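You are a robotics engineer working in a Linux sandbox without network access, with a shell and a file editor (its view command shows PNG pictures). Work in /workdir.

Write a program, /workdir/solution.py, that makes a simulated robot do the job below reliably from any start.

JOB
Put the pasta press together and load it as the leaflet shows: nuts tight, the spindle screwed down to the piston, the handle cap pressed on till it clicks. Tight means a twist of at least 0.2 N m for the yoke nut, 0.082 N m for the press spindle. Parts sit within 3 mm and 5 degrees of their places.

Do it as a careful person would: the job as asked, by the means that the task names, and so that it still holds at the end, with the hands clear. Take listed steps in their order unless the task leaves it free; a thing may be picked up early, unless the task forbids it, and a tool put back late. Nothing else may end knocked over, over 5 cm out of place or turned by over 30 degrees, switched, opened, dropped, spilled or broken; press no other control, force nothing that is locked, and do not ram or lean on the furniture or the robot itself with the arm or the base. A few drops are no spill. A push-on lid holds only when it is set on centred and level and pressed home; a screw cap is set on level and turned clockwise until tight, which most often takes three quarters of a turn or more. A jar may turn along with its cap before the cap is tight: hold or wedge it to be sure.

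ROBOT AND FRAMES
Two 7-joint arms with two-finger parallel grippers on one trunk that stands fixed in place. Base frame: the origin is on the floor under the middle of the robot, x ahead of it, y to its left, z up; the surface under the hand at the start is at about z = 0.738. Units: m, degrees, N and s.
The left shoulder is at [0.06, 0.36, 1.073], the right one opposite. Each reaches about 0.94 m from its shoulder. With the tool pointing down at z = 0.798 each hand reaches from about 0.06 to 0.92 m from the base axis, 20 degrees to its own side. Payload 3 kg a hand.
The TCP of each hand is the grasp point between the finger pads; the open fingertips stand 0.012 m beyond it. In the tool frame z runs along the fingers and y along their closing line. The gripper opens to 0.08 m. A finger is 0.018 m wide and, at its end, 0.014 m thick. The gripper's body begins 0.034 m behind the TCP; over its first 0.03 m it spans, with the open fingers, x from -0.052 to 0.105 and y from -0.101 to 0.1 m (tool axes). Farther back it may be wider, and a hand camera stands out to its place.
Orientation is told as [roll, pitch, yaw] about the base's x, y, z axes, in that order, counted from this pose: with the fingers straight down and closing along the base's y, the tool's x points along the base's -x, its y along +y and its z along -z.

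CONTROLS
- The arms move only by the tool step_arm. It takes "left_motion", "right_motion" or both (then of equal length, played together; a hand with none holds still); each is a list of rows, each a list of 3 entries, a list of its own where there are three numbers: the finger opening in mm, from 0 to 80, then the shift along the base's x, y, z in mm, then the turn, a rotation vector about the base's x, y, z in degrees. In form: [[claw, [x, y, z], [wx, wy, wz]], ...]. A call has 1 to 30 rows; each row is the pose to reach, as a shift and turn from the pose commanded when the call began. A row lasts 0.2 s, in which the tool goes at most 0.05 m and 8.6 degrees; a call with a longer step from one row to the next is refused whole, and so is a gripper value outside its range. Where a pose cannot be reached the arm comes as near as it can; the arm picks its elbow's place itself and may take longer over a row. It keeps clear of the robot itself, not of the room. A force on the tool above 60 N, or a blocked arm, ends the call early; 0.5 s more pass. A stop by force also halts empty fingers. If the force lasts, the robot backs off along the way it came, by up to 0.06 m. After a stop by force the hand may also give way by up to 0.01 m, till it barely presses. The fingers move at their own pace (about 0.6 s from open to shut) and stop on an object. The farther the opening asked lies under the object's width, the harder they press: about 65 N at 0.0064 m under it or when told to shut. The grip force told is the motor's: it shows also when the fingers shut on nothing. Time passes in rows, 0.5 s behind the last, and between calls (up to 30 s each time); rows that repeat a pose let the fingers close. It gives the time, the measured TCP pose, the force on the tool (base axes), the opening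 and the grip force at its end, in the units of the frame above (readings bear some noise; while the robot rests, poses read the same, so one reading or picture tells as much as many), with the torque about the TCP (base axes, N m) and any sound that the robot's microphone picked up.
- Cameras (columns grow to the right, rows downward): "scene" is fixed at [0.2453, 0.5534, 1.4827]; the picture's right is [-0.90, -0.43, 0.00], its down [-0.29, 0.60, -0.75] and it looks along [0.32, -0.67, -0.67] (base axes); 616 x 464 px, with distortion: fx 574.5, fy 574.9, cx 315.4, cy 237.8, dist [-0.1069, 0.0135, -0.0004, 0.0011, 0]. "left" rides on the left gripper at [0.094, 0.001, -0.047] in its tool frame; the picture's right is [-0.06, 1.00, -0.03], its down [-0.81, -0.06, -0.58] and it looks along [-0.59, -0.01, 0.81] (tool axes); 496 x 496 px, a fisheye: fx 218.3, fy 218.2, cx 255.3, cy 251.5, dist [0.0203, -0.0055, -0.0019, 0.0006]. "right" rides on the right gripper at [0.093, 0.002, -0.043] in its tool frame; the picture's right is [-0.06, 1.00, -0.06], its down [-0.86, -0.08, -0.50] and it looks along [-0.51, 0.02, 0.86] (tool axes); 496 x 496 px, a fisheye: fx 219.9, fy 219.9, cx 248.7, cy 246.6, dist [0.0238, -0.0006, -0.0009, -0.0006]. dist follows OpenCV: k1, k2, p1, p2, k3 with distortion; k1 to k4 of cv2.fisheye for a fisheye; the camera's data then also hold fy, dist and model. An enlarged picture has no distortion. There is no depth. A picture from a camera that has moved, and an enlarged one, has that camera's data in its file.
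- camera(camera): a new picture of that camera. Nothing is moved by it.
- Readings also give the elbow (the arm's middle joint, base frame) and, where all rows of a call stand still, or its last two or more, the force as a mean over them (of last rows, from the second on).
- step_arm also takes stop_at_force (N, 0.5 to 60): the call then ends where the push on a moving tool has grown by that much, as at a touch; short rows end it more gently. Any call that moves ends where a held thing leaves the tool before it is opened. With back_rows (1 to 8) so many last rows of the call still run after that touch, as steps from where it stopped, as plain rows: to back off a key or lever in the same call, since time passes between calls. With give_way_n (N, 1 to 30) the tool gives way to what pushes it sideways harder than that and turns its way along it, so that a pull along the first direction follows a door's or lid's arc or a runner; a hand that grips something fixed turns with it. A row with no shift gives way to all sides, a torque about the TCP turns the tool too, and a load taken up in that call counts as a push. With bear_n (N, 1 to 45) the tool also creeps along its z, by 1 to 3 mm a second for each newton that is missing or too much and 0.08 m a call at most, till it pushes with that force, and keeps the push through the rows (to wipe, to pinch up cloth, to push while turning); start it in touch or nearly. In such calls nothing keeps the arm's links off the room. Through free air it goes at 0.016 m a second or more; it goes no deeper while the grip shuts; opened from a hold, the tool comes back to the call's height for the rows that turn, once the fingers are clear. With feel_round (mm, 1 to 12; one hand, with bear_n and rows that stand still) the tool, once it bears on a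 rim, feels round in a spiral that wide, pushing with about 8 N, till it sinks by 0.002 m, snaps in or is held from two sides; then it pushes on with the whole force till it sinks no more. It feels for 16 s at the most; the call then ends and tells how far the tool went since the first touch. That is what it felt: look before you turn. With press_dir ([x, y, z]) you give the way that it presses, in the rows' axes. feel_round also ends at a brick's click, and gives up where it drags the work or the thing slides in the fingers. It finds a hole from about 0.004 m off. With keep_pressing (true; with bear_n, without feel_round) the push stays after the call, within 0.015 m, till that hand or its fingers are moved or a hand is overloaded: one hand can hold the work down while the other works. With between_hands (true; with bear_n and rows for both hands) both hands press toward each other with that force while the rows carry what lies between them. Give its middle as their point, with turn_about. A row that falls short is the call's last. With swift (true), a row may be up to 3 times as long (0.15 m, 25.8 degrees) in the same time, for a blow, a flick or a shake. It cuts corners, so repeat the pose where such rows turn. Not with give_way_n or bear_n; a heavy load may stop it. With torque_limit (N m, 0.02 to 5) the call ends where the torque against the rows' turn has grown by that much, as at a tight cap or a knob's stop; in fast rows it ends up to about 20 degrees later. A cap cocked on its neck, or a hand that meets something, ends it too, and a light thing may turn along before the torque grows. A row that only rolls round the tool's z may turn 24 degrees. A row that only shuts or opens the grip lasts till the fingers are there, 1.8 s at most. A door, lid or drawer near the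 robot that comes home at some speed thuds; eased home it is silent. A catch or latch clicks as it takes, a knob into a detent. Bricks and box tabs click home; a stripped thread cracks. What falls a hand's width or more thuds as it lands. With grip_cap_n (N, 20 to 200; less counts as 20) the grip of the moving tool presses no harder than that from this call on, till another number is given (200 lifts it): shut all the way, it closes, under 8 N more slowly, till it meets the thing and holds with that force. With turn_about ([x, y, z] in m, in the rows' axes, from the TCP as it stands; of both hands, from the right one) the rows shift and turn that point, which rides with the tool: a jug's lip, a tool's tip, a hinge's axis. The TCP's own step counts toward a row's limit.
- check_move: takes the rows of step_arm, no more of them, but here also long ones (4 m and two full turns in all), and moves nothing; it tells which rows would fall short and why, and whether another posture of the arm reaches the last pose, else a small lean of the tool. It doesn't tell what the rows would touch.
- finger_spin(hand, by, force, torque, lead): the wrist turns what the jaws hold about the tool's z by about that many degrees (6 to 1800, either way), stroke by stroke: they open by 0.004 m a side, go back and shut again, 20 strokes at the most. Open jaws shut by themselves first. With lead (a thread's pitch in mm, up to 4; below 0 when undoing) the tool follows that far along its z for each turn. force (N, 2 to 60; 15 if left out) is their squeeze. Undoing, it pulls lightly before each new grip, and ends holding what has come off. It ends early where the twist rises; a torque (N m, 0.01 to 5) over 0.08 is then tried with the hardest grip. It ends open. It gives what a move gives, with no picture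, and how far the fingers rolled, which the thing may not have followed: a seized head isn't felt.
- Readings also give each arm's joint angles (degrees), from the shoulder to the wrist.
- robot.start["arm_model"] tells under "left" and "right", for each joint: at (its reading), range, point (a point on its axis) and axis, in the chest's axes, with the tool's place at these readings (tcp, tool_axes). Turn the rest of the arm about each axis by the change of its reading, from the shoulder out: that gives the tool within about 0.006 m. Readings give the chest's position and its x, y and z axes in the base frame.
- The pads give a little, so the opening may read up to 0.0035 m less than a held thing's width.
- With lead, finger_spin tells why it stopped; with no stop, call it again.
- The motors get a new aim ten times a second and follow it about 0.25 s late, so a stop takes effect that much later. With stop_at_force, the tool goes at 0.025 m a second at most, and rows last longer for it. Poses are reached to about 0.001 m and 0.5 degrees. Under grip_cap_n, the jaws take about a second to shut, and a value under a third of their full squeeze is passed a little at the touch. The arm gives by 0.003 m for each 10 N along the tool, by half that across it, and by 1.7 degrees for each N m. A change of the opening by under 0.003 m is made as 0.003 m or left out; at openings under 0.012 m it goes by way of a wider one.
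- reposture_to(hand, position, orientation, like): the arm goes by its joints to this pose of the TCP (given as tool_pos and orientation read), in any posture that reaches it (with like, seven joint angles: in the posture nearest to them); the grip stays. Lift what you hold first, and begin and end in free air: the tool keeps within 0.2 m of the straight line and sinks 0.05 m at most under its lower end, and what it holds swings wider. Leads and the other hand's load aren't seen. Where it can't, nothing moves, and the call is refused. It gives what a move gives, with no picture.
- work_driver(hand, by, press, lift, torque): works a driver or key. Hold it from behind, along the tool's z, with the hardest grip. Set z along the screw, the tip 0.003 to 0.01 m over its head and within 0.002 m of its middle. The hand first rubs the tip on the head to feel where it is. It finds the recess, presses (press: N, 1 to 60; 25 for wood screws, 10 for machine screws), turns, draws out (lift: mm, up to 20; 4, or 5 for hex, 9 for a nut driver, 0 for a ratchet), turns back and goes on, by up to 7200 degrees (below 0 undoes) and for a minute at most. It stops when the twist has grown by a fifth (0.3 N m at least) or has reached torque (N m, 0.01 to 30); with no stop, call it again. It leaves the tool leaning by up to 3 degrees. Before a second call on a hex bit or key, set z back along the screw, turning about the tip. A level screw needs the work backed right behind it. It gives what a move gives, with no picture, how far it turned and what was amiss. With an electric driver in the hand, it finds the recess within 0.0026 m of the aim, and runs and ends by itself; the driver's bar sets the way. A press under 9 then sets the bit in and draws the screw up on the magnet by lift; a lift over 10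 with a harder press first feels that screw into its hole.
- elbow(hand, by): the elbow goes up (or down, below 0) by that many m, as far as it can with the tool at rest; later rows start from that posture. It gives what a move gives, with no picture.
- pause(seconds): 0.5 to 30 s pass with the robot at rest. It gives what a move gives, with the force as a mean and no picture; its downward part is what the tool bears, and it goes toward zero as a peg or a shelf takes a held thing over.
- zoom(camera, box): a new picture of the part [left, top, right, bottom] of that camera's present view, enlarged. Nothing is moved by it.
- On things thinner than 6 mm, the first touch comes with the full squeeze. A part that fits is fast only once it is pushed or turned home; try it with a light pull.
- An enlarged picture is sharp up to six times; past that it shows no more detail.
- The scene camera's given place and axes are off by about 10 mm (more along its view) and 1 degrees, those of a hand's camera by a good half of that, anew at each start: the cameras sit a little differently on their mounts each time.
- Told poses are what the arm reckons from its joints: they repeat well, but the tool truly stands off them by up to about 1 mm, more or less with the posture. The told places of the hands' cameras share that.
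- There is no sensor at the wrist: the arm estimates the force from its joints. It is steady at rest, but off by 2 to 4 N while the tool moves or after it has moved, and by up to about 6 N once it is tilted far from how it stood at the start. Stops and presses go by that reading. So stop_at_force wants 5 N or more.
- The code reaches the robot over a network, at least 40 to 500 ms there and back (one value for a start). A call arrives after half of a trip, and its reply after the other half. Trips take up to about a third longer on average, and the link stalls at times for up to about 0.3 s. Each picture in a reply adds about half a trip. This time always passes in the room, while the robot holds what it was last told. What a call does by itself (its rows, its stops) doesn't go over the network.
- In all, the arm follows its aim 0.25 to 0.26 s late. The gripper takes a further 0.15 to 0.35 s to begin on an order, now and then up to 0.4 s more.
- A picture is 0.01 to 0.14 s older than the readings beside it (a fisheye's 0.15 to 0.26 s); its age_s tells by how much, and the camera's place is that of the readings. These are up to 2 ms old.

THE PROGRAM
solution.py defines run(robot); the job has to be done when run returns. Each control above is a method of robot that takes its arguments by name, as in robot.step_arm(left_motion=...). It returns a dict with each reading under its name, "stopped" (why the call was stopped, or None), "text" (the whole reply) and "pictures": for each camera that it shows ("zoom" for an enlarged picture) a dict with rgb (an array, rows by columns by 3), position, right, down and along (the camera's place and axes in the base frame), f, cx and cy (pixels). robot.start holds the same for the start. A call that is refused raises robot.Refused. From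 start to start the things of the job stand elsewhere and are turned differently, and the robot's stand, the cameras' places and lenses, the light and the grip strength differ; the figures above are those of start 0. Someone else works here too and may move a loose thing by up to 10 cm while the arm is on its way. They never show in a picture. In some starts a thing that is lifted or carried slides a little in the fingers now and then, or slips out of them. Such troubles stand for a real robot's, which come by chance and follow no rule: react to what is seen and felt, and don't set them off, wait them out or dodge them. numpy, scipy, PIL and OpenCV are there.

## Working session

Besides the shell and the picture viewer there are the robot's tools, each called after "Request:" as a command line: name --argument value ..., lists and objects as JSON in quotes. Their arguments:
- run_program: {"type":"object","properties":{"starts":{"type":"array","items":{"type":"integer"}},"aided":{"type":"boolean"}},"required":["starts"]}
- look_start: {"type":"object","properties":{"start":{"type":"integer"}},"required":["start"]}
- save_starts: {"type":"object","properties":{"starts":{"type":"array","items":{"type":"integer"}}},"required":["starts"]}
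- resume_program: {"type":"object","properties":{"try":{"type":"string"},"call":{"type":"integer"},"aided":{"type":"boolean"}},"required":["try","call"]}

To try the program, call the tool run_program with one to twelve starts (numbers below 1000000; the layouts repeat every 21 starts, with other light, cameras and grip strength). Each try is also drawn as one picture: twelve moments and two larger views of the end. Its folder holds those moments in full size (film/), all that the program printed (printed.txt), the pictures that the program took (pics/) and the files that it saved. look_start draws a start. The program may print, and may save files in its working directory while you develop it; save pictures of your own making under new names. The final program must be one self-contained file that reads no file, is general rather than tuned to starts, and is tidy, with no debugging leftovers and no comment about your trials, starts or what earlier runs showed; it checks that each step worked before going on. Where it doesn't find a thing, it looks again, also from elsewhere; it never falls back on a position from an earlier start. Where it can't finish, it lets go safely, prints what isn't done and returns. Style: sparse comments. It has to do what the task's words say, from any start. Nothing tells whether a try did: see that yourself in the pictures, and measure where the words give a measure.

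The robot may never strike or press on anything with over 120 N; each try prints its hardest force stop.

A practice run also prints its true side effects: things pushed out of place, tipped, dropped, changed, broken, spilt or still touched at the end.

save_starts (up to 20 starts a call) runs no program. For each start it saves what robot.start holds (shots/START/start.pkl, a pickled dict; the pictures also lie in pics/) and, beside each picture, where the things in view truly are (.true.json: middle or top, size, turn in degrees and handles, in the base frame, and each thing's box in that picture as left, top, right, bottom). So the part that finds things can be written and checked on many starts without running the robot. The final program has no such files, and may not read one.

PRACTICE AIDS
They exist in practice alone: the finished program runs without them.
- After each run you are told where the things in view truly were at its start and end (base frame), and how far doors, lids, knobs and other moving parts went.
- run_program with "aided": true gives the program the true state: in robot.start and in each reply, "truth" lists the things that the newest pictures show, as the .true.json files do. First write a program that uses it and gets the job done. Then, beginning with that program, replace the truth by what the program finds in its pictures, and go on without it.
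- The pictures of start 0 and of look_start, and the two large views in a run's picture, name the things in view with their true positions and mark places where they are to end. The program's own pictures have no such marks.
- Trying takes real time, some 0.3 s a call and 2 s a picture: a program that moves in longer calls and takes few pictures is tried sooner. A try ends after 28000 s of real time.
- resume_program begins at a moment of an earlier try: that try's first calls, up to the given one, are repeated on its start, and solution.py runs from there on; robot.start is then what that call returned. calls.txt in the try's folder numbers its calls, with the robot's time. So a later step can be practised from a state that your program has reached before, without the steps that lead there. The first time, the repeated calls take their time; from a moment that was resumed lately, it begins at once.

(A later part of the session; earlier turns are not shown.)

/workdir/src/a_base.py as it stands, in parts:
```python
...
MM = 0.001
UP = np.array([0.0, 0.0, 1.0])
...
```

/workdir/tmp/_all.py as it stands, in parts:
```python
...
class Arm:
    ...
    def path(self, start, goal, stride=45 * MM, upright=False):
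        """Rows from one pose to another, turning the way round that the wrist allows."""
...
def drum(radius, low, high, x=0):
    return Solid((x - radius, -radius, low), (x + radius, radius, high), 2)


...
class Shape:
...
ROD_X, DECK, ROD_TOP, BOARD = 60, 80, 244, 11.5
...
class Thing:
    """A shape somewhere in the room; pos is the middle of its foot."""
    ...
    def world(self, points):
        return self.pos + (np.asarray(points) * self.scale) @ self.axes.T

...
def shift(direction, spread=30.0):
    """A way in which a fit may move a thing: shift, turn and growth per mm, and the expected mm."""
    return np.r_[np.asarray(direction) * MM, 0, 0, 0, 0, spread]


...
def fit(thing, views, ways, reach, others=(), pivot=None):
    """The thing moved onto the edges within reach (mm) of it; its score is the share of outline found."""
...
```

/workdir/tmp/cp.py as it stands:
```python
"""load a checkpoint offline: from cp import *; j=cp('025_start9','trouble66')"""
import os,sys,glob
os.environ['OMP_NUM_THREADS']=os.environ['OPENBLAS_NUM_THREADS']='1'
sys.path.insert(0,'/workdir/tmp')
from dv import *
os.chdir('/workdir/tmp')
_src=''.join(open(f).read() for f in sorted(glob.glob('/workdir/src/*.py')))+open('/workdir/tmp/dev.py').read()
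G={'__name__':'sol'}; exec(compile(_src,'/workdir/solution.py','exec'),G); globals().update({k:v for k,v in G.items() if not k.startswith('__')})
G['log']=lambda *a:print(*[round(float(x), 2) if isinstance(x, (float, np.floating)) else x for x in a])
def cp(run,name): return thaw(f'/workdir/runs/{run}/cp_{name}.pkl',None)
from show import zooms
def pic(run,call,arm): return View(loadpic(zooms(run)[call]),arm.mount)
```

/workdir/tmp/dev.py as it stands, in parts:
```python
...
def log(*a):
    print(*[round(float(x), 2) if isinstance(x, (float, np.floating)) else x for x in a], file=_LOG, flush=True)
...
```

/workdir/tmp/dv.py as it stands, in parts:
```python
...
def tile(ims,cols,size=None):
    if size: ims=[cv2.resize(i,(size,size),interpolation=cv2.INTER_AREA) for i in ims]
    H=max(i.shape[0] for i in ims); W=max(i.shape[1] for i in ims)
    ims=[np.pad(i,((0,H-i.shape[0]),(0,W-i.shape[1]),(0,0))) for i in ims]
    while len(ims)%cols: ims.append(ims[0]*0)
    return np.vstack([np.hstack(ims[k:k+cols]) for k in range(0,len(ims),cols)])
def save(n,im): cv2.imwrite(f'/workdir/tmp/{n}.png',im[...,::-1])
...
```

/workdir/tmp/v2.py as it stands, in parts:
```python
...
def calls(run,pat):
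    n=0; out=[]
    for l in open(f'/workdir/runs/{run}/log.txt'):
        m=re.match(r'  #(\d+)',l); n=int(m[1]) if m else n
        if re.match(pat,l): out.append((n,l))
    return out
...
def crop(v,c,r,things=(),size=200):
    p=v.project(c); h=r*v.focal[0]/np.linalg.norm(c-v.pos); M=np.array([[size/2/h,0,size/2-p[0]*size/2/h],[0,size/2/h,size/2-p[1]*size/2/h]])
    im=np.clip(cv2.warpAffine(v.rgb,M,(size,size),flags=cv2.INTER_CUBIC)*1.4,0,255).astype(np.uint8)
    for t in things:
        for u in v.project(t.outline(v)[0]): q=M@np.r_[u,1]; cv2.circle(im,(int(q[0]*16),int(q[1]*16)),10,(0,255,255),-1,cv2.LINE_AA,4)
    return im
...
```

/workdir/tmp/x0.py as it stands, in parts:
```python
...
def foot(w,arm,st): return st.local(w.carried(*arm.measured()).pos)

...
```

View /workdir/tmp/a.png

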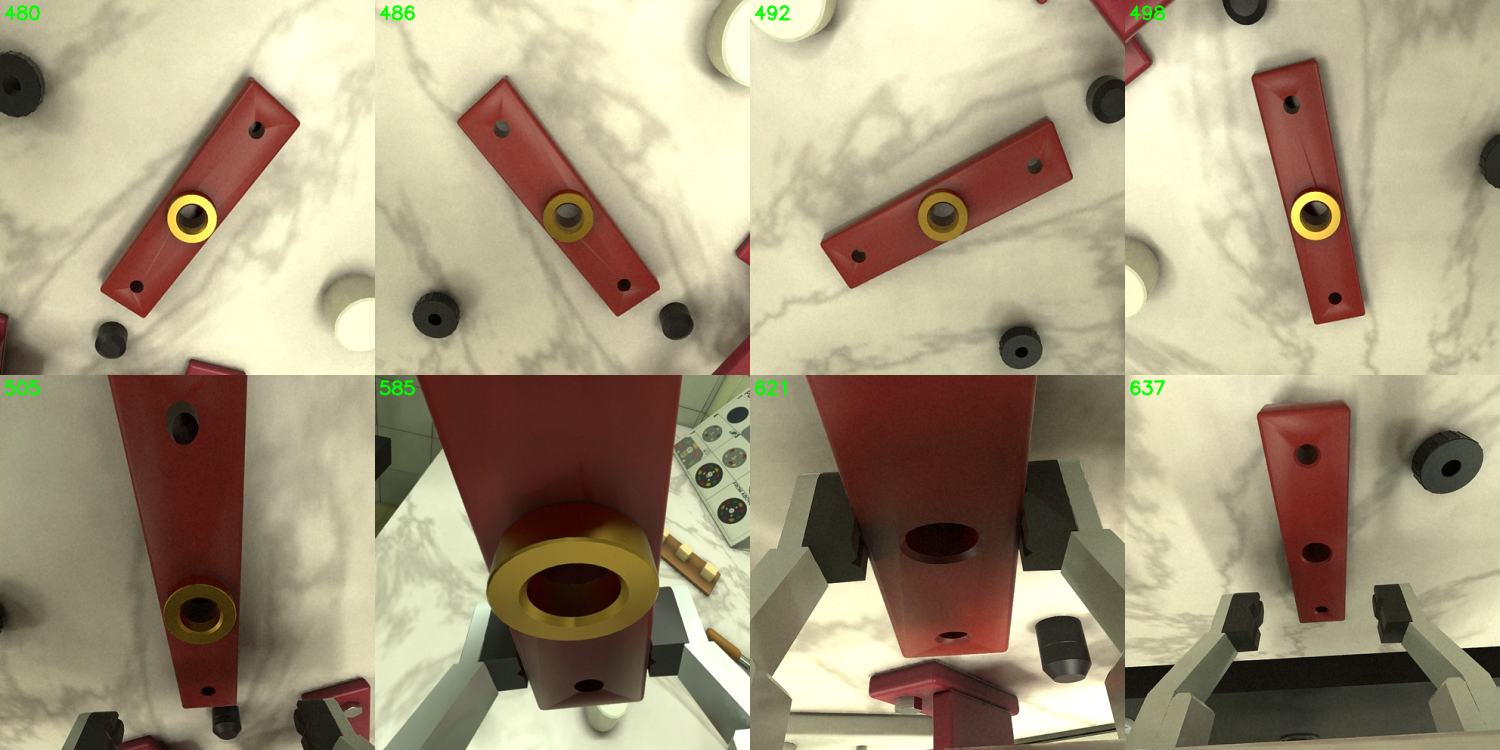

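```bash
cd /workdir && C=2500 tmp/ev 042_start8 520 680; echo; echo ------; C=4000 tmp/ev 042_start2 640 930
```

```text
gauge piston [-0.02 -0.01 160.53] 160 0.13|gauge piston [0. 0.02 160.88] 160.8 0.16|gauge piston [-0.04 0.13 160.99] 160 0.21|gauge piston [-0. 0.11 161.35] 160.8 0.24
PICK pillar 11.74 right 0 0 [419.75 4.41 740.23]|sight pillar [0.13 0.01] 0.0 0.61 1.75|opening 16.9 16.97|in hand pillar [-0.12 -0.24 0.13] -0.04 0.64 0|guide [-0.09 -0.11 -0. ] 0.0 0.35|foot [-60.66 0.09 91.51] 92 False|gauge pillar [-60.39 -0.3 79.6 ] 80 0.58
PICK pillar 12.97 right 0 0 [814.92 -235.05 751.07]|sight pillar [-0.75 0.6 ] 0.0 0.56 1.6|opening 16.9 16.97|in hand pillar [0.2 -0.51 -0.38] 0.13 0.61 0|guide [-0.04 -0.07 -0. ] 0.0 0.33|foot [60.09 0.28 91.77] 92 False|gauge pillar [59.99 -0.1 79.92] 80 0.63
PICK yoke 31.25 left -20 0 [819.46 254.4 740.23]|sight yoke [-0.16 -0.94] -0.01 0.49 0.6|TROUBLE the yoke is not where it was| poses [(0, 0, 0.86), (0, 180, 0.82)]|FOUND yoke 0 [819.28 254.06 752.49] 126.3 0.79 0.86
PICK yoke 19.91 left -5 45 [819.28 254.06 740.23]|sight yoke [-0.41 -0.25] 0.22 0.49 0.89|opening 33.8 33.94|SET DOWN yoke [480. 24.42 740.23]|foot [0.2 -0. -0.27]|sight yoke [-0.13 -0.24] 0.11 0.47 0.76
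PICK yoke 5.78 right 0 0 [480.06 24.18 740.23]

------
sight piston [-0.13 -0.23] 0.0 0.48 0.7|opening 37.1 38.56|in hand piston [0.5 -0.05 2.09] -0.5 0.57 0|guide [-0.39 0.04 0.24] 0.0 0.67|foot [0.06 -0.07 160.35] 160.5 False|gauge piston [-0.32 0.05 161.72] 160 0.48
PICK pillar 15.66 left -5 0 [519.87 -226.9 731.01]|sight pillar [-0.08 0.09] 0.0 0.64 1.91|opening 16.8 16.93|in hand pillar [0.8 -0.31 -0.31] 0.16 0.58 0|guide [0.05 0.03 -0.03] 0.0 0.37|foot [-60.49 -0.24 92.22] 92 False|gauge pillar [-60.38 0.13 81.01] 80 0.54
PICK pillar 11.59 left 0 0 [580.55 131.72 731.01]|sight pillar [-0.32 0.62] 0.0 0.53 1.54|opening 16.8 16.93|in hand pillar [-0.04 -0.06 -0.08] 0.06 0.63 0|guide [0.04 -0.03 -0.02] 0.0 0.3|foot [59.45 -0.39 92.16] 92 False|gauge pillar [60.12 -0.1 80.26] 80 0.56
PICK yoke 26.29 left -20 0 [819.1 188.89 731.01]|sight yoke [0.13 0.22] 0.1 0.54 0.57|opening 33.9 33.86|in hand yoke [0.27 -0.34 -0.06] 1.42 0.54 0|guide [0.03 0.05 -0.03] 0.01 0.64|foot [0.3 0.27 214.14] 212 True|gauge yoke [-0.06 -0.02 212.78] 212 0.49
PICK nut 7.04 right 0 0 [581.74 -113.65 731.01]|sight nut [0.3 -1.33] 0.0 0.65 1.29|opening 27.3 28.22|in hand nut [0.43 -0.08 0.08] -0.04 0.62 0|guide [0. 0. 0.] 0.0 0.16|foot [-59.83 -0.43 244.24] 238 True|in hand nut [0.16 -0.1 0.09] 0.21 0.61 0|guide [0. 0. 0.] 0.0 0.15|foot [-59.91 0.39 244.04] 238 True|in hand nut [-0.18 0.06 -0.13] -0.26 0.6 0|guide [0. 0. 0.] 0.0 0.12|foot [-58.97 -0.17 244.28] 238 True|in hand nut [0.23 -0.03 0.15] 0.06 0.61 0|guide [0. 0. 0.] 0.0 0.13|foot [-62.95 -0.6 238.92] 238 True|gauge nut [-59.94 -0.15 235.68] 236.42 0.54|gauge nut [-59.99 -0.15 233.33] 233.18 0.55|gauge nut [-59.96 -0.15 230.69] 230.83 0.55|gauge nut [-60.18 -0.19 229.77] 230.5 0.42|gauge nut [-60.19 -0.19 229.89] 230.5 0.43
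PICK nut 7.02 left 0 0 [587.8 -26.55 731.01]|sight nut [-0.65 0.7 ] 0.0 0.56 1.06|opening 26.9 28.22|in hand nut [0.3 -0.34 0.01] -0.19 0.52 0|guide [0.03 0.03 -0.04] 0.0 0.5|foot [60.79 -0.06 239.1 ] 238 True|gauge nut [60.1 -0.06 235.97] 236.6 0.48|gauge nut [60.1 -0.02 233.4 ] 233.47 0.51|gauge nut [60.08 -0.05 230.91] 230.9 0.53|gauge nut [60.08 -0.06 230.54] 230.5 0.44|gauge nut [60.26 -0.07 230.35] 230.5 0.52
PICK spindle 4.56 left 0 0 [499.53 -8.55 731.01]|sight spindle [-0.07 0.9 ] 0.0 0.42 1.6|opening 25.7 26.34|in hand spindle [-0.16 0.08 0.19] -0.07 0.48 0|guide [-0.14 0.24 0.23] 0.0 0.58|square 20.4 0.52 21.6|foot [-0.84 -0.58 228.17] 224 True|in hand spindle [0.03 0.06 0.25] -0.07 0.41 0|guide [-0.24 0.11 0.12] 0.0 0.55|square 37.06 0.47 4.94|foot [0.07 -0.19 228.01] 224 True|in hand spindle [-0.5 -0.05 0.19] -0.14 0.42 0|guide [-0.26 0.18 0.11] 0.0 0.55|square 40.1 0.48 2.36|foot [0.25 -0.25 228.34] 224 True|TROUBLE the left hand is caught|SET DOWN spindle [580. -7.29 731.01]|TROUBLE <run_path>.Blocked: the left arm was stopped on its way|SET DOWN spindle [580. -7.29 731.01]|TROUBLE <run_path>.Blocked: the left arm was stopped on its way|SET DOWN spindle [580. -7.29 731.01]|TROUBLE <run_path>.Blocked: the left arm was stopped on its way|SET DOWN spindle [580. -67.29 731.01]
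```

```bash
cd /workdir && N=60 W=150 tmp/lg 042_start2 "square 40.1" 935; echo; N=8 tmp/lg 042_start8 597 603; grep -h "^foot.* 224 " runs/04[2]_start*/log.txt runs/039_start*/log.txt | tr '\n' '|'
```

```text
square 40.1 0.48 2.36
 #907 t1978 l 4r c0 [-0.4 1.3 -6.4] S18 -> [744.7 66.3 1048. ] F [-1.1 1.1 -1.6] o 25.7 g 44.5
 #908 t1981 l 22r c0 [-0.1 0.1 -22.2] S7 -> [744.5 65.7 1034.9] F [1.9 -1.9 -3.1] o 25.4 g 44.0 TOUCH
 #909 t1983 l 5r c0 [0. 0. -4.1] -> [744.5 65.7 1034.9] F [3.4 -2.8 2.1] o 25.4 g 43.7
 #910 t1984 l 5r c0 [0.5 -0.4 -4.1] -> [744.5 65.7 1034.9] F [-1.7 -0.5 8.6] o 25.4 g 44.1
 #911 t1986 l 4r c0 [0. 0. -2.] -> [744.5 65.7 1034.9] F [-1.8 -0.6 11.6] o 25.4 g 44.9
 #912 t1987 l 4r c0 [0. 0. -2.] -> [744.5 65.7 1034.9] F [-2.8 0. 14.5] o 25.4 g 44.1
 #913 t1989 l 4r c0 [-0.4 0. -2. ] -> [744.5 65.7 1034.8] F [-3.6 0.4 17.5] o 25.4 g 44.2
 #914 t1990 l 4r c0 [-0.5 0. -2. ] -> [744.5 65.7 1034.8] F [-1. 1.3 20.3] o 25.4 g 44.1
 #915 t1993 l 8r c0 [0.4 0.4 16.1] -> [744.5 65.7 1034.9] F [2.2 -1.7 -1.6] o 25.4 g 43.7
foot [0.25 -0.25 228.34] 224 True
 #916 t1994 l 7r c0 [0. 0. 20.4] S18 -> [744.5 65.7 1034.9] F [4.1 -1.5 -2.5] o 25.4 g 44.4 TOUCH
 #917 t1996 l 3r c0 [0.8 -0.3 -0.5] -> [744.5 65.7 1034.9] F [1. -2. -2.7] o 25.4 g 44.3
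 #918 t1997 l 7r c0 [0. 0. 20.1] S18 -> [744.5 65.7 1034.9] F [-0.2 -0.4 -3.4] o 25.4 g 44.6 TOUCH
 #919 t1998 l 3r c0 [-0. -0.1 -0.7] -> [744.5 65.7 1034.9] F [-0.3 -2.4 -1.9] o 25.4 g 43.6
 #920 t2000 l 7r c0 [0. 0. 21.1] S18 -> [744.5 65.7 1034.9] F [-0.5 -0.8 -3.7] o 25.4 g 43.4 TOUCH
 #921 t2001 l 3r c0 [-0.1 -0.2 -0.7] -> [744.5 65.7 1034.9] F [0.1 -0.3 -1.3] o 25.4 g 43.7
 #922 t2003 l 7r c0 [0. 0. 21.1] S18 -> [744.5 65.7 1034.9] F [-2.6 0.8 -8. ] o 25.4 g 43.9 TOUCH
 #923 t2004 l 3r c0 [-0.5 0.2 -1.6] -> [744.5 65.7 1034.9] F [-0.5 -2.3 -0.4] o 25.4 g 43.7
 #924 t2006 l 6r c0 [0. 0. 19.6] S18 -> [744.5 65.7 1035. ] F [-2.1 -0.8 -3.9] o 25.4 g 44.3 TOUCH
 #925 t2007 l 3r c0 [-0.4 -0.2 -0.8] -> [744.5 65.7 1035. ] F [2.3 -1.8 -2.3] o 25.4 g 44.5
 #926 t2008 l 6r c0 [0. 0. 19.9] S18 -> [744.4 65.7 1035. ] F [4.7 -2.6 -5.3] o 25.4 g 44.5 TOUCH
 #927 t2010 l 3r c0 [0.9 -0.5 -1.1] -> [744.5 65.7 1035. ] F [0.2 -0.4 -1.3] o 25.4 g 44.1
TROUBLE <run_path>.Trouble: the left hand is caught
CHECKPOINT trouble927 call 927
SET DOWN spindle [580. -7.29 731.01]
 #928 t2012 l 4r c0 [0. 0. 40.] S18 -> [744.5 65.7 1035. ] F [-3.3 0.7 -8.3] o 25.4 g 43.9 TOUCH
TROUBLE <run_path>.Blocked: the left arm was stopped on its way
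CHECKPOINT trouble928 call 928
SET DOWN spindle [580. -7.29 731.01]
 #929 t2013 l 4r c0 [0. 0. 40.] S18 -> [744.5 65.7 1035. ] F [-3.6 0.7 -9.9] o 25.4 g 43.8 TOUCH
TROUBLE <run_path>.Blocked: the left arm was stopped on its way
CHECKPOINT trouble929 call 929
SET DOWN spindle [580. -7.29 731.01]
 #930 t2015 l 4r c0 [0. 0. 40.] S18 -> [744.5 65.7 1035. ] F [-4. 0.4 -10.7] o 25.4 g 43.6 TOUCH
TROUBLE <run_path>.Blocked: the left arm was stopped on its way
CHECKPOINT trouble930 call 930
SET DOWN spindle [580. -67.29 731.01]
 #931 t2017 l 4r c0 [0. 0. 40.] S18 -> [744.5 65.7 1035. ] F [-4.7 0.5 -11.8] o 25.4 g 43.6 TOUCH
TROUBLE <run_path>.Blocked: the left arm was stopped on its way
CHECKPOINT trouble931 call 931
SET DOWN spindle [580. -67.29 731.01]
 #932 t2018 l 4r c0 [0. 0. 40.] S18 -> [744.5 65.7 1035.1] F [-5.2 0.6 -11.7] o 25.4 g 44.2 TOUCH
TROUBLE <run_path>.Blocked: the left arm was stopped on its way
CHECKPOINT trouble932 call 932
SET DOWN spindle [580. -67.29 731.01]
 #933 t2020 l 4r c0 [0. 0. 40.] S18 -> [744.5 65.7 1035.1] F [-6.1 0.1 -11. ] o 25.4 g 43.2 TOUCH

sight yoke [-0.16 -0.94] -0.01 0.49 0.6
 #599 t1198 l 4r c50 [-0.2 -0.8 -0. ] -> [817.5 255.3 800.1] F [-1.7 0. -0.4] o 49.7 g 0.1
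 #600 t1201 l 11r c50 [0.1 0. -42.4] S10 -> [818.7 255.8 767.2] F [-1.3 0.5 -0.3] o 49.7 g 0.0 TOUCH
TROUBLE <run_path>.Trouble: the yoke is not where it was
CHECKPOINT trouble600 call 600
 #601 t1204 l 14r c50 [0. 0. 60.] S18 -> [818.4 255.6 827.2] F [-1.9 -0.4 -1.3] o 49.7 g 0.0
 #602 t1207 l 7r c50 [0. 0. 203.] -> [818.2 255.5 1030.4] F [-2.3 0.6 -1.2] o 49.7 g 0.0
 #603 t1212 l 18r c50 [-11.5 -18. -0.1] -> [807.5 237. 1030.3] F [-2.2 0.5 -0.2] o 49.7 g 0.3
foot [  0.67  -0.26 221.86] 224 True|foot [ -0.84  -0.58 228.17] 224 True|foot [  0.07  -0.19 228.01] 224 True|foot [  0.25  -0.25 228.34] 224 True|foot [ -0.08  -0.31 223.51] 224 True|foot [ -0.03  -0.08 225.08] 224 True|foot [  0.2    0.12 223.83] 224 True|foot [ -0.28  -0.59 224.64] 224 True|foot [  0.26  -0.43 224.2 ] 224 True|foot [ -0.06  -0.2  221.21] 224 True|foot [ -0.01  -0.11 224.34] 224 True|foot [  1.02   0.02 219.36] 224 True|foot [  0.39   0.66 221.03] 224 False|foot [ -0.28   0.06 219.24] 224 False|foot [  0.41  -0.52 222.28] 224 True|foot [ -0.09  -0.11 219.51] 224 True|foot [  0.78   0.06 222.77] 224 False|foot [ -0.33   0.28 219.33] 224 False|foot [  0.22  -1.01 226.72] 224 True|foot [ -0.17  -0.52 226.83] 224 True|foot [  0.46  -0.72 226.97] 224 True|foot [ -0.24  -0.45 226.77] 224 True|foot [  1.25  -0.4  227.65] 224 True|foot [ -0.32  -0.13 226.35] 224 True|foot [  0.26   0.18 221.17] 224 False|foot [  0.6    0.02 219.73] 224 True|
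```

```bash
cd /workdir && grep -n -B3 "guide \[0. 0. 0.\] 0.0 0.16" runs/042_start2/log.txt | cut -c1-140; tmp/sm 042 2000 | grep '^22'; grep -n "PICK nut" runs/042_start22/log.txt; C=3000 tmp/ev 042_start22 "PICK nut" "PICK spindle"; grep -h "^guide" runs/042_start*/log.txt | awk '{print $NF}' | sort -n | head -30 | tr '\n' ' '
```

```text
892-  #767 zoom
893-in hand nut [ 0.43 -0.08  0.08] -0.04 0.62 0
894-  #768 zoom
895:guide [0. 0. 0.] 0.0 0.16
22: slid(nut#337 2,7,1d s0.55) | nutx10 | !#395 nut does not go into its place | SLIP(handle#554 r4 z1093.6) | thud#554 | !#554 a part slipped out of fingers | !#762 handle lost | !#994 handle lost | !#1203 handle lost | !#1411 handle lost | !#1665 handle lost
336:PICK nut 4.78 right 0 0 [556.94 108.36 738.46]
453:PICK nut 4.94 right 0 0 [521.32 -59.16 738.46]
499:PICK nut 5.42 right 0 0 [ 605.48 -462.58  738.46]
PICK nut 4.78 right 0 0 [556.94 108.36 738.46]|sight nut [0.42 -1.38] 0.0 0.63 0.88|opening 26.2 28.84|in hand nut [1.91 0.19 6.96] 0.82 0.55 1|guide [0. 0. 0.] 0.0 0.15|foot [-59.91 0.05 245.62] 238 True|in hand nut [0.08 -0. 0.32] 0.38 0.6 0|guide [-0.02 -0.13 -0. ] 0.0 0.21|foot [-60.27 0.02 245.26] 238 True|in hand nut [-0. -0.12 0.12] 0.17 0.61 0|guide [0. 0. 0.] 0.0 0.15|foot [-58.9 -0.35 244.82] 238 True|in hand nut [0.01 -0.07 0.22] 0.45 0.59 0|guide [0. 0. 0.] 0.0 0.09|foot [-60.91 -0.46 244.48] 238 True|in hand nut [-0.31 0.06 0.08] 0.2 0.6 0|guide [0. 0. 0.] 0.0 0.11|foot [-59.69 1.37 244.51] 238 True|in hand nut [-0.48 0.16 -0.03] -0.1 0.59 0|guide [0. 0. 0.] 0.0 0.19|foot [-59.92 -1.27 244.25] 238 True|in hand nut [-0.15 -0.16 0.04] 0.02 0.58 0|guide [0. 0. 0.] 0.0 0.15|foot [-58.21 2.13 244.42] 238 True|in hand nut [-0.07 -0.01 0.01] 0.03 0.59 0|guide [0. 0. 0.] 0.0 0.12|foot [-62.05 -1.49 243.58] 238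 True|in hand nut [0.29 -0.09 0.19] 0.14 0.57 0|guide [0. 0. 0.] 0.0 0.09|foot [-58.23 -1.91 244.21] 238 True|in hand nut [-0.48 0.03 -0.08] -0.24 0.58 0|guide [0. 0. 0.] 0.0 0.14|foot [-61.43 1.93 244.21] 238 True|TROUBLE the nut does not go into its place|SET DOWN nut [520. -59.54 738.46]|in hand nut [0.45 0.02 0.25] 0.29 0.6 0|foot [0.68 0.43 0.28]|in hand nut [-0.15 -0.04 0.03] 0.03 0.53 0|sight nut [0.89 0.22] 0.0 0.62 1.12
PICK nut 4.94 right 0 0 [521.32 -59.16 738.46]|sight nut [0.02 0.21] 0.0 0.62 1.06|opening 26.2 28.84|in hand nut [0.03 0.05 0.03] -0.34 0.5 0|guide [0. 0. 0.] 0.0 0.11|foot [-62. -0.32 238.4 ] 238 True|gauge nut [-60.1 -0.16 235.12] 235.9 0.45|gauge nut [-60.09 -0.14 232.67] 232.62 0.47|gauge nut [-60.09 -0.1 229.89] 230.5 0.45|gauge nut [-59.98 0.07 230.13] 230.5 0.58|gauge nut [-60.1 0.19 230.28] 230.5 0.56
PICK nut 5.42 right 0 0 [605.48 -462.58 738.46]|sight nut [-1.09 0.11] 0.0 0.58 1.13|opening 27.2 28.84|in hand nut [0.01 -0.14 0.1 ] -0.35 0.55 0|guide [0. 0. 0.] 0.0 0.18|foot [59.6 -0.7 238.64] 238 True|gauge nut [59.89 -0.17 235.01] 236.14 0.48|gauge nut [59.92 -0.18 232.64] 232.51 0.48|gauge nut [59.91 -0.17 230.19] 230.5 0.49|gauge nut [60.08 0.05 230.07] 230.5 0.57|gauge nut [60.11 0.09 229.92] 230.5 0.59
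0.0 0.0 0.0 0.0 0.0 0.0 0.0 0.0 0.0 0.0 0.02 0.04 0.09 0.09 0.1 0.1 0.11 0.11 0.12 0.12 0.13 0.14 0.14 0.15 0.15 0.15 0.15 0.15 0.15 0.16 
```

```bash
cd /workdir/tmp && export OMP_NUM_THREADS=1 OPENBLAS_NUM_THREADS=1 && cat > v4.py <<'E'
from v2 import *
import glob
ims=[]
def guides(run):
    kind=None;n=0;side=None;out=[]
    for l in open(f'/workdir/runs/{run}/log.txt'):
        m=re.match(r'  #(\d+)',l); n=int(m[1]) if m else n
        if l.startswith('PICK'): kind,side=l.split()[1],l.split()[3]
        if l.startswith('guide'): out.append((kind,side,n,float(l.split()[-1])))
    return out
if __name__=='__main__':
  S={}
  for d in sorted(glob.glob('/workdir/runs/042_*')):
    run=d.split('/')[-1]
    for k,s,n,sc in guides(run): S.setdefault(k,[]).append(sc)
  for k in S: print(k,sorted(S[k])[:14],len(S[k]))
  for run in ('042_start2','042_start22','042_start10','042_start24'):
    j=cp(run,'7'); st=j.bench.stand
    g=[x for x in guides(run) if x[0]=='nut']
    for (k,s,n,sc),x in ((g[0],-60),(g[-1],60)):
        v=pic(run,n,j.arms[s=='right']); print(run,s,n,sc)
        ims.append(crop(v,st.world([x,0,240]),0.022,[Thing('rods',st.scale,st.pos,st.axes)],370))
  save('a',tile(ims,4))
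E
python v4.py
```

```text
die [0.38, 0.4, 0.41, 0.46, 0.49, 0.5, 0.5, 0.51, 0.51, 0.56, 0.56, 0.61] 12
barrel [0.41, 0.47, 0.47, 0.49, 0.49, 0.49, 0.49, 0.49, 0.5, 0.52, 0.53] 11
dough [0.48, 0.64, 0.65, 0.67, 0.67, 0.67, 0.67, 0.68, 0.68, 0.71, 0.71] 11
piston [0.41, 0.5, 0.61, 0.62, 0.66, 0.67, 0.67, 0.68, 0.7, 0.7, 0.71] 11
pillar [0.0, 0.04, 0.1, 0.1, 0.14, 0.2, 0.3, 0.3, 0.3, 0.31, 0.32, 0.33, 0.35, 0.35] 22
yoke [0.0, 0.0, 0.0, 0.0, 0.0, 0.0, 0.0, 0.0, 0.02, 0.34, 0.64] 11
nut [0.09, 0.09, 0.11, 0.11, 0.12, 0.12, 0.13, 0.14, 0.15, 0.15, 0.15, 0.15, 0.15, 0.15] 34
spindle [0.51, 0.51, 0.55, 0.55, 0.56, 0.57, 0.58, 0.61, 0.62, 0.64, 0.67, 0.68] 12
handle [0.0, 0.24, 0.28, 0.31, 0.38, 0.39, 0.49] 7
cap [0.35, 0.52, 0.56, 0.59, 0.6, 0.61, 0.61] 7
042_start2 right 768 0.16
042_start2 left 833 0.5
042_start22 right 338 0.15
042_start22 right 472 0.18
042_start10 right 513 0.43
042_start10 right 648 0.39
042_start24 right 529 0.36
042_start24 left 600 0.16
```

View /workdir/tmp/a.png

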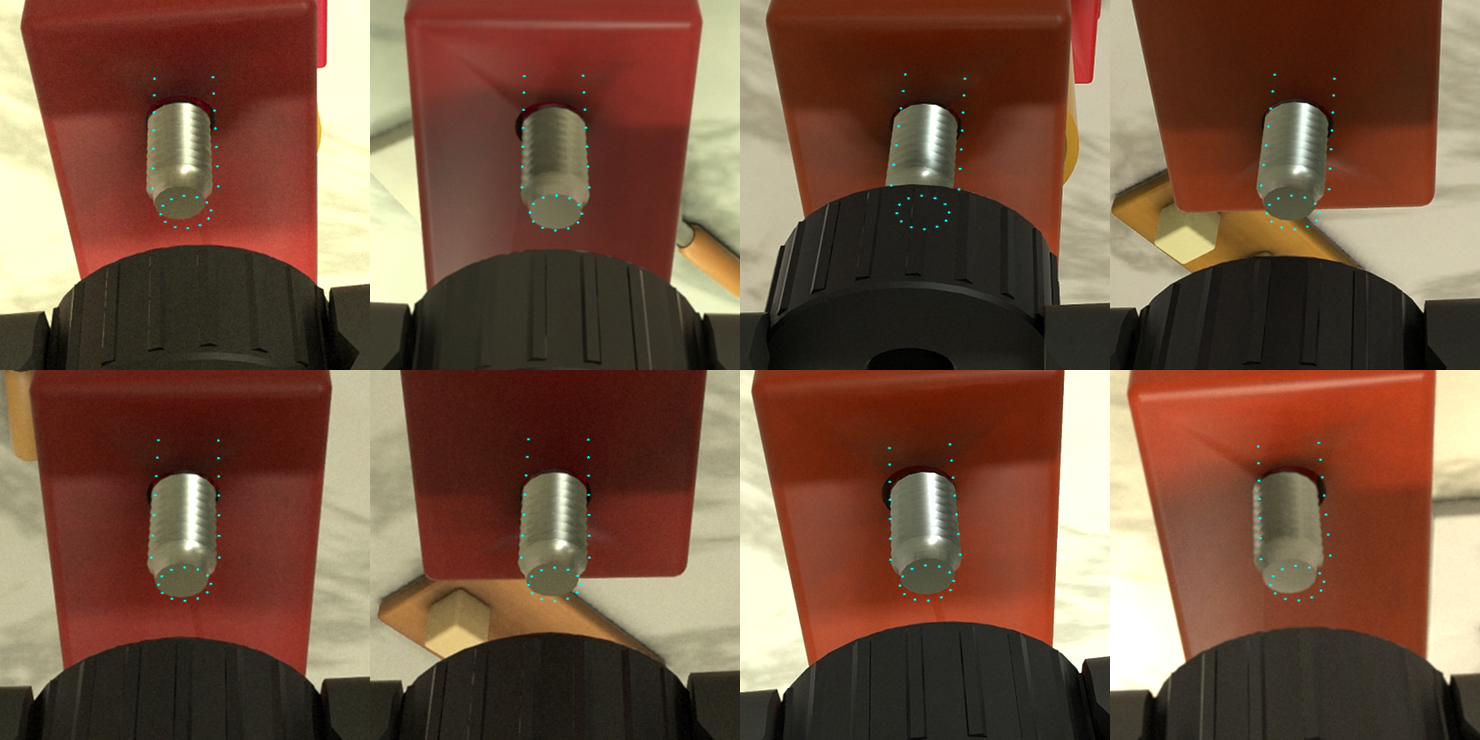

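```bash
cd /workdir/tmp && export OMP_NUM_THREADS=1 OPENBLAS_NUM_THREADS=1 && cat > v5.py <<'E'
from v4 import *
def dense(radius,z,x,n):
    a = np.linspace(0, 2 * np.pi, n, endpoint=False)
    return np.column_stack([x + radius * np.cos(a), radius * np.sin(a), 0 * a + z, -np.sin(a), np.cos(a), 0 * a])
G['SHAPES']['rods2']=Shape([drum(3.9, 226, ROD_TOP - 3, x) for x in (-ROD_X, ROD_X)], [dense(2.9, ROD_TOP, x,24) for x in (-ROD_X, ROD_X)])
ims=[]
for d in sorted(glob.glob('/workdir/runs/042_*')):
    run=d.split('/')[-1]
    if not os.path.exists(d+'/cp_7.pkl'): continue
    j=cp(run,'7'); st=j.bench.stand; yoke=[p for p in j.mounted if p.kind=='yoke']
    feet=[(n,l) for n,l in calls(run,'foot') if l.split()[-1] in('True','False')]
    out=[]
    for k,s,n,sc in guides(run):
        if k not in('nut',): continue
        f=next(l for m,l in feet if m>n); f=[float(x) for x in f.split('[')[1].split(']')[0].split()]
        v=pic(run,n,j.arms[s=='right']); x=60*np.sign(f[0])
        g=Thing('rods2',st.scale,st.pos,st.axes)
        r=fit(g,[v],[shift([1,0,0],1.3),shift([0,1,0],1.3),shift(UP,0.5)],3,yoke)
        o=(r.pos-st.pos)@st.axes/MM
        out.append(f'{s[0]}{x:+.0f} {sc:.2f}>{r.score:.2f} [{o[0]:.1f} {o[1]:.1f} {o[2]:.1f}] foot[{f[0]-x:.1f} {f[1]:.1f}]{"ok" if f[2]<241 else "NO"}')
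        if r.score<0.3 or len(ims)<4: ims.append(crop(v,st.world([x,0,240]),0.016,[r],180))
    print(run[9:],' | '.join(out[:4]+out[4:][-2:]))
save('a',tile(ims[:16],8))
E
python v5.py
```

```text
10 r-60 0.43>0.53 [-0.3 -0.3 -0.1] foot[-0.6 -0.1]ok | r+60 0.39>0.42 [-0.4 -0.2 -0.1] foot[-0.5 -0.1]ok
13 l-60 0.15>0.35 [0.8 0.6 -0.1] foot[2.0 1.1]ok
2 r-60 0.16>0.38 [-0.7 -0.5 -0.1] foot[0.2 -0.4]NO | r-60 0.15>0.44 [-0.8 -0.5 -0.1] foot[0.1 0.4]NO | r-60 0.12>0.45 [-0.8 -0.6 -0.1] foot[1.0 -0.2]NO | r-60 0.13>0.42 [-0.9 -0.5 -0.1] foot[-3.0 -0.6]ok | l+60 0.50>0.55 [0.1 0.1 -0.0] foot[0.8 -0.1]ok
20 r-60 0.24>0.54 [-0.3 -0.6 -0.0] foot[-0.4 -0.5]ok | r+60 0.15>0.44 [-0.1 -0.8 -0.0] foot[-0.5 -0.8]ok
22 r-60 0.15>0.13 [-0.1 -0.4 -0.0] foot[0.1 0.1]NO | r-60 0.21>0.52 [-0.8 -0.4 -0.1] foot[-0.3 0.0]NO | r-60 0.15>0.47 [-0.9 -0.4 -0.2] foot[1.1 -0.3]NO | r-60 0.09>0.21 [-0.4 -0.5 -0.1] foot[-0.9 -0.5]NO | r-60 0.11>0.44 [-0.9 -0.5 -0.2] foot[-2.0 -0.3]ok | r+60 0.18>0.36 [-0.8 -0.3 -0.1] foot[-0.4 -0.7]ok
24 r-60 0.36>0.51 [-0.6 0.1 -0.1] foot[-0.9 0.1]ok | l+60 0.16>0.42 [0.7 0.6 -0.1] foot[1.0 0.5]ok
32 l-60 0.44>0.49 [0.1 -0.0 -0.0] foot[1.2 0.1]ok | l+60 0.37>0.48 [0.4 -0.2 -0.1] foot[1.2 -0.1]ok
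33 l-60 0.28>0.41 [0.6 0.1 -0.1] foot[0.8 0.2]ok | l+60 0.23>0.43 [0.7 0.4 -0.1] foot[0.8 0.5]ok
38 l-60 0.33>0.41 [0.4 0.2 -0.1] foot[0.8 0.3]ok | r+60 0.34>0.45 [-0.4 -0.4 -0.1] foot[-1.2 -0.2]ok
39 l-60 0.39>0.42 [-0.4 -0.1 0.1] foot[0.5 -0.1]ok | l+60 0.48>0.51 [0.1 0.1 -0.0] foot[0.9 -0.1]ok
8 r-60 0.21>0.41 [-0.7 -0.4 -0.1] foot[-1.5 -0.4]ok | r+60 0.36>0.42 [-0.2 -0.4 -0.0] foot[-1.3 -0.2]ok
```

View /workdir/tmp/a.png

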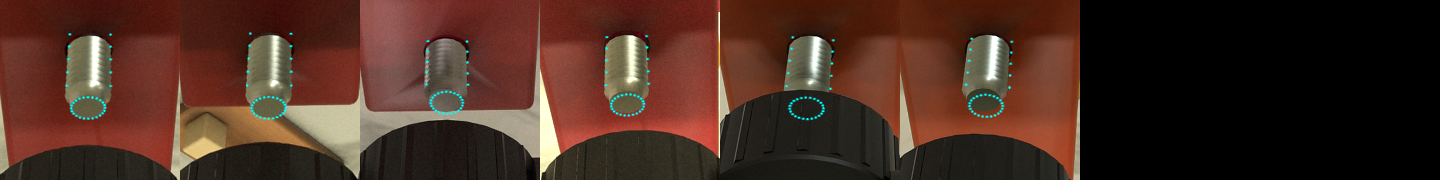

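```bash
cd /workdir/tmp && export OMP_NUM_THREADS=1 OPENBLAS_NUM_THREADS=1 && cat > v6.py <<'E'
from v4 import *
def dense(radius,z,x,n):
    a = np.linspace(0, 2 * np.pi, n, endpoint=False)
    return np.column_stack([x + radius * np.cos(a), radius * np.sin(a), 0 * a + z, -np.sin(a), np.cos(a), 0 * a])
G['SHAPES']['rods2']=Shape([drum(3.9, 229, ROD_TOP - 3, x) for x in (-ROD_X, ROD_X)], [dense(2.9, ROD_TOP, x,24) for x in (-ROD_X, ROD_X)])
ims=[]
for d in sorted(glob.glob('/workdir/runs/042_*')):
    run=d.split('/')[-1]
    if not os.path.exists(d+'/cp_7.pkl'): continue
    j=cp(run,'7'); st=j.bench.stand; yoke=[p for p in j.mounted if p.kind=='yoke']
    feet=[(n,l) for n,l in calls(run,'foot') if l.split()[-1] in('True','False')]
    inh=calls(run,'in hand nut')
    out=[]
    for k,s,n,sc in guides(run):
        if k not in('nut','pillar'): continue
        m,f=next((m,l) for m,l in feet if m>n); f=[float(x) for x in f.split('[')[1].split(']')[0].split()]
        if f[2]>241: continue
        arm=j.arms[s=='right']; v=pic(run,n,arm); x=60*np.sign(f[0])
        g=Thing('rods2',st.scale,st.pos,st.axes)
        r=fit(g,[v],[shift([1,0,0],1.3),shift([0,1,0],1.3),shift(UP,0.5)],3,yoke*(k=='nut'))
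        tool=v.told_axes@arm.bracket[1].T
        e=(st.world(f)-r.world([x,0,f[2]]))@tool/MM
        if k=='pillar': out.append(f'p{sc:.2f}>{r.score:.2f}'); continue
        h=[l for q,l in inh if q<=n][-1].split('[')[1].split(']')[0].split()
        F=[l for q,l in calls(run,r'  #\d+ t') if q<=m][-1].split(' F ')[1].split(']')[0][1:].split()
        out.append(f'{s[0]} err[{e[0]:.1f} {e[1]:.1f}] inhand {h[0]} {h[2]} F {np.round(np.array(F,float)@tool)}')
    print(run[9:],' | '.join(out))
E
python v6.py
```

```text
10 p0.20>0.19 | p0.36>0.30 | r err[0.3 0.3] inhand 0.39 -0.15 F [2. 2. 0.] | r err[0.1 0.1] inhand 0.06 -0.12 F [ 1. -1.  1.]
13 p0.30>0.15 | p0.38>0.20 | l err[1.1 -0.5] inhand 0.43 -0.2 F [0. 7. 6.]
2 p0.37>0.19 | p0.30>0.20 | r err[1.9 -0.0] inhand 0.23 0.15 F [ 5. -0.  1.] | l err[0.6 0.1] inhand 0.3 0.01 F [ 0. -1.  0.]
20 p0.10>0.09 | p0.04>0.06 | r err[0.1 0.2] inhand 0.39 -0.21 F [-0. -0.  1.] | r err[0.3 0.2] inhand 0.54 0.08 F [3. 2. 2.]
22 p0.14>0.06 | p0.10>0.18 | r err[1.0 0.2] inhand 0.03 0.03 F [ 2.  2. -2.] | r err[-0.4 -0.3] inhand 0.01 0.1 F [ 0.  2. -1.]
24 p0.40>0.18 | p0.35>0.12 | r err[0.3 0.0] inhand 0.04 -0.33 F [-0.  2. -1.] | l err[0.3 0.2] inhand 0.05 -0.14 F [-2.  2.  1.]
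32 p0.41>0.26 | p0.30>0.24 | l err[1.0 -0.1] inhand -0.25 -0.33 F [ 2. -1. -2.] | l err[0.7 -0.0] inhand 0.18 -0.27 F [ 4.  1. -2.]
33 p0.31>0.31 | p0.00>0.03 | l err[0.2 -0.0] inhand 0.37 -0.22 F [ 4. -1. -2.] | l err[0.1 -0.0] inhand -0.36 -0.26 F [ 1. -0. -2.]
38 p0.35>0.13 | p0.43>0.26 | l err[0.4 -0.1] inhand 0.46 -0.26 F [-1.  0.  1.] | r err[0.7 0.2] inhand 0.58 0.12 F [ 0. -1.  1.]
39 p0.32>0.19 | p0.35>0.29 | l err[0.9 0.1] inhand -0.02 -0.34 F [ 1. -2. -1.] | l err[0.7 0.1] inhand 0.41 -0.35 F [ 1. -0. -1.]
8 p0.35>0.20 | p0.33>0.14 | r err[0.6 -0.0] inhand 0.57 0.24 F [-0.  0.  0.] | r err[1.0 0.2] inhand -0.17 -0.17 F [ 0.  0. -2.]
```

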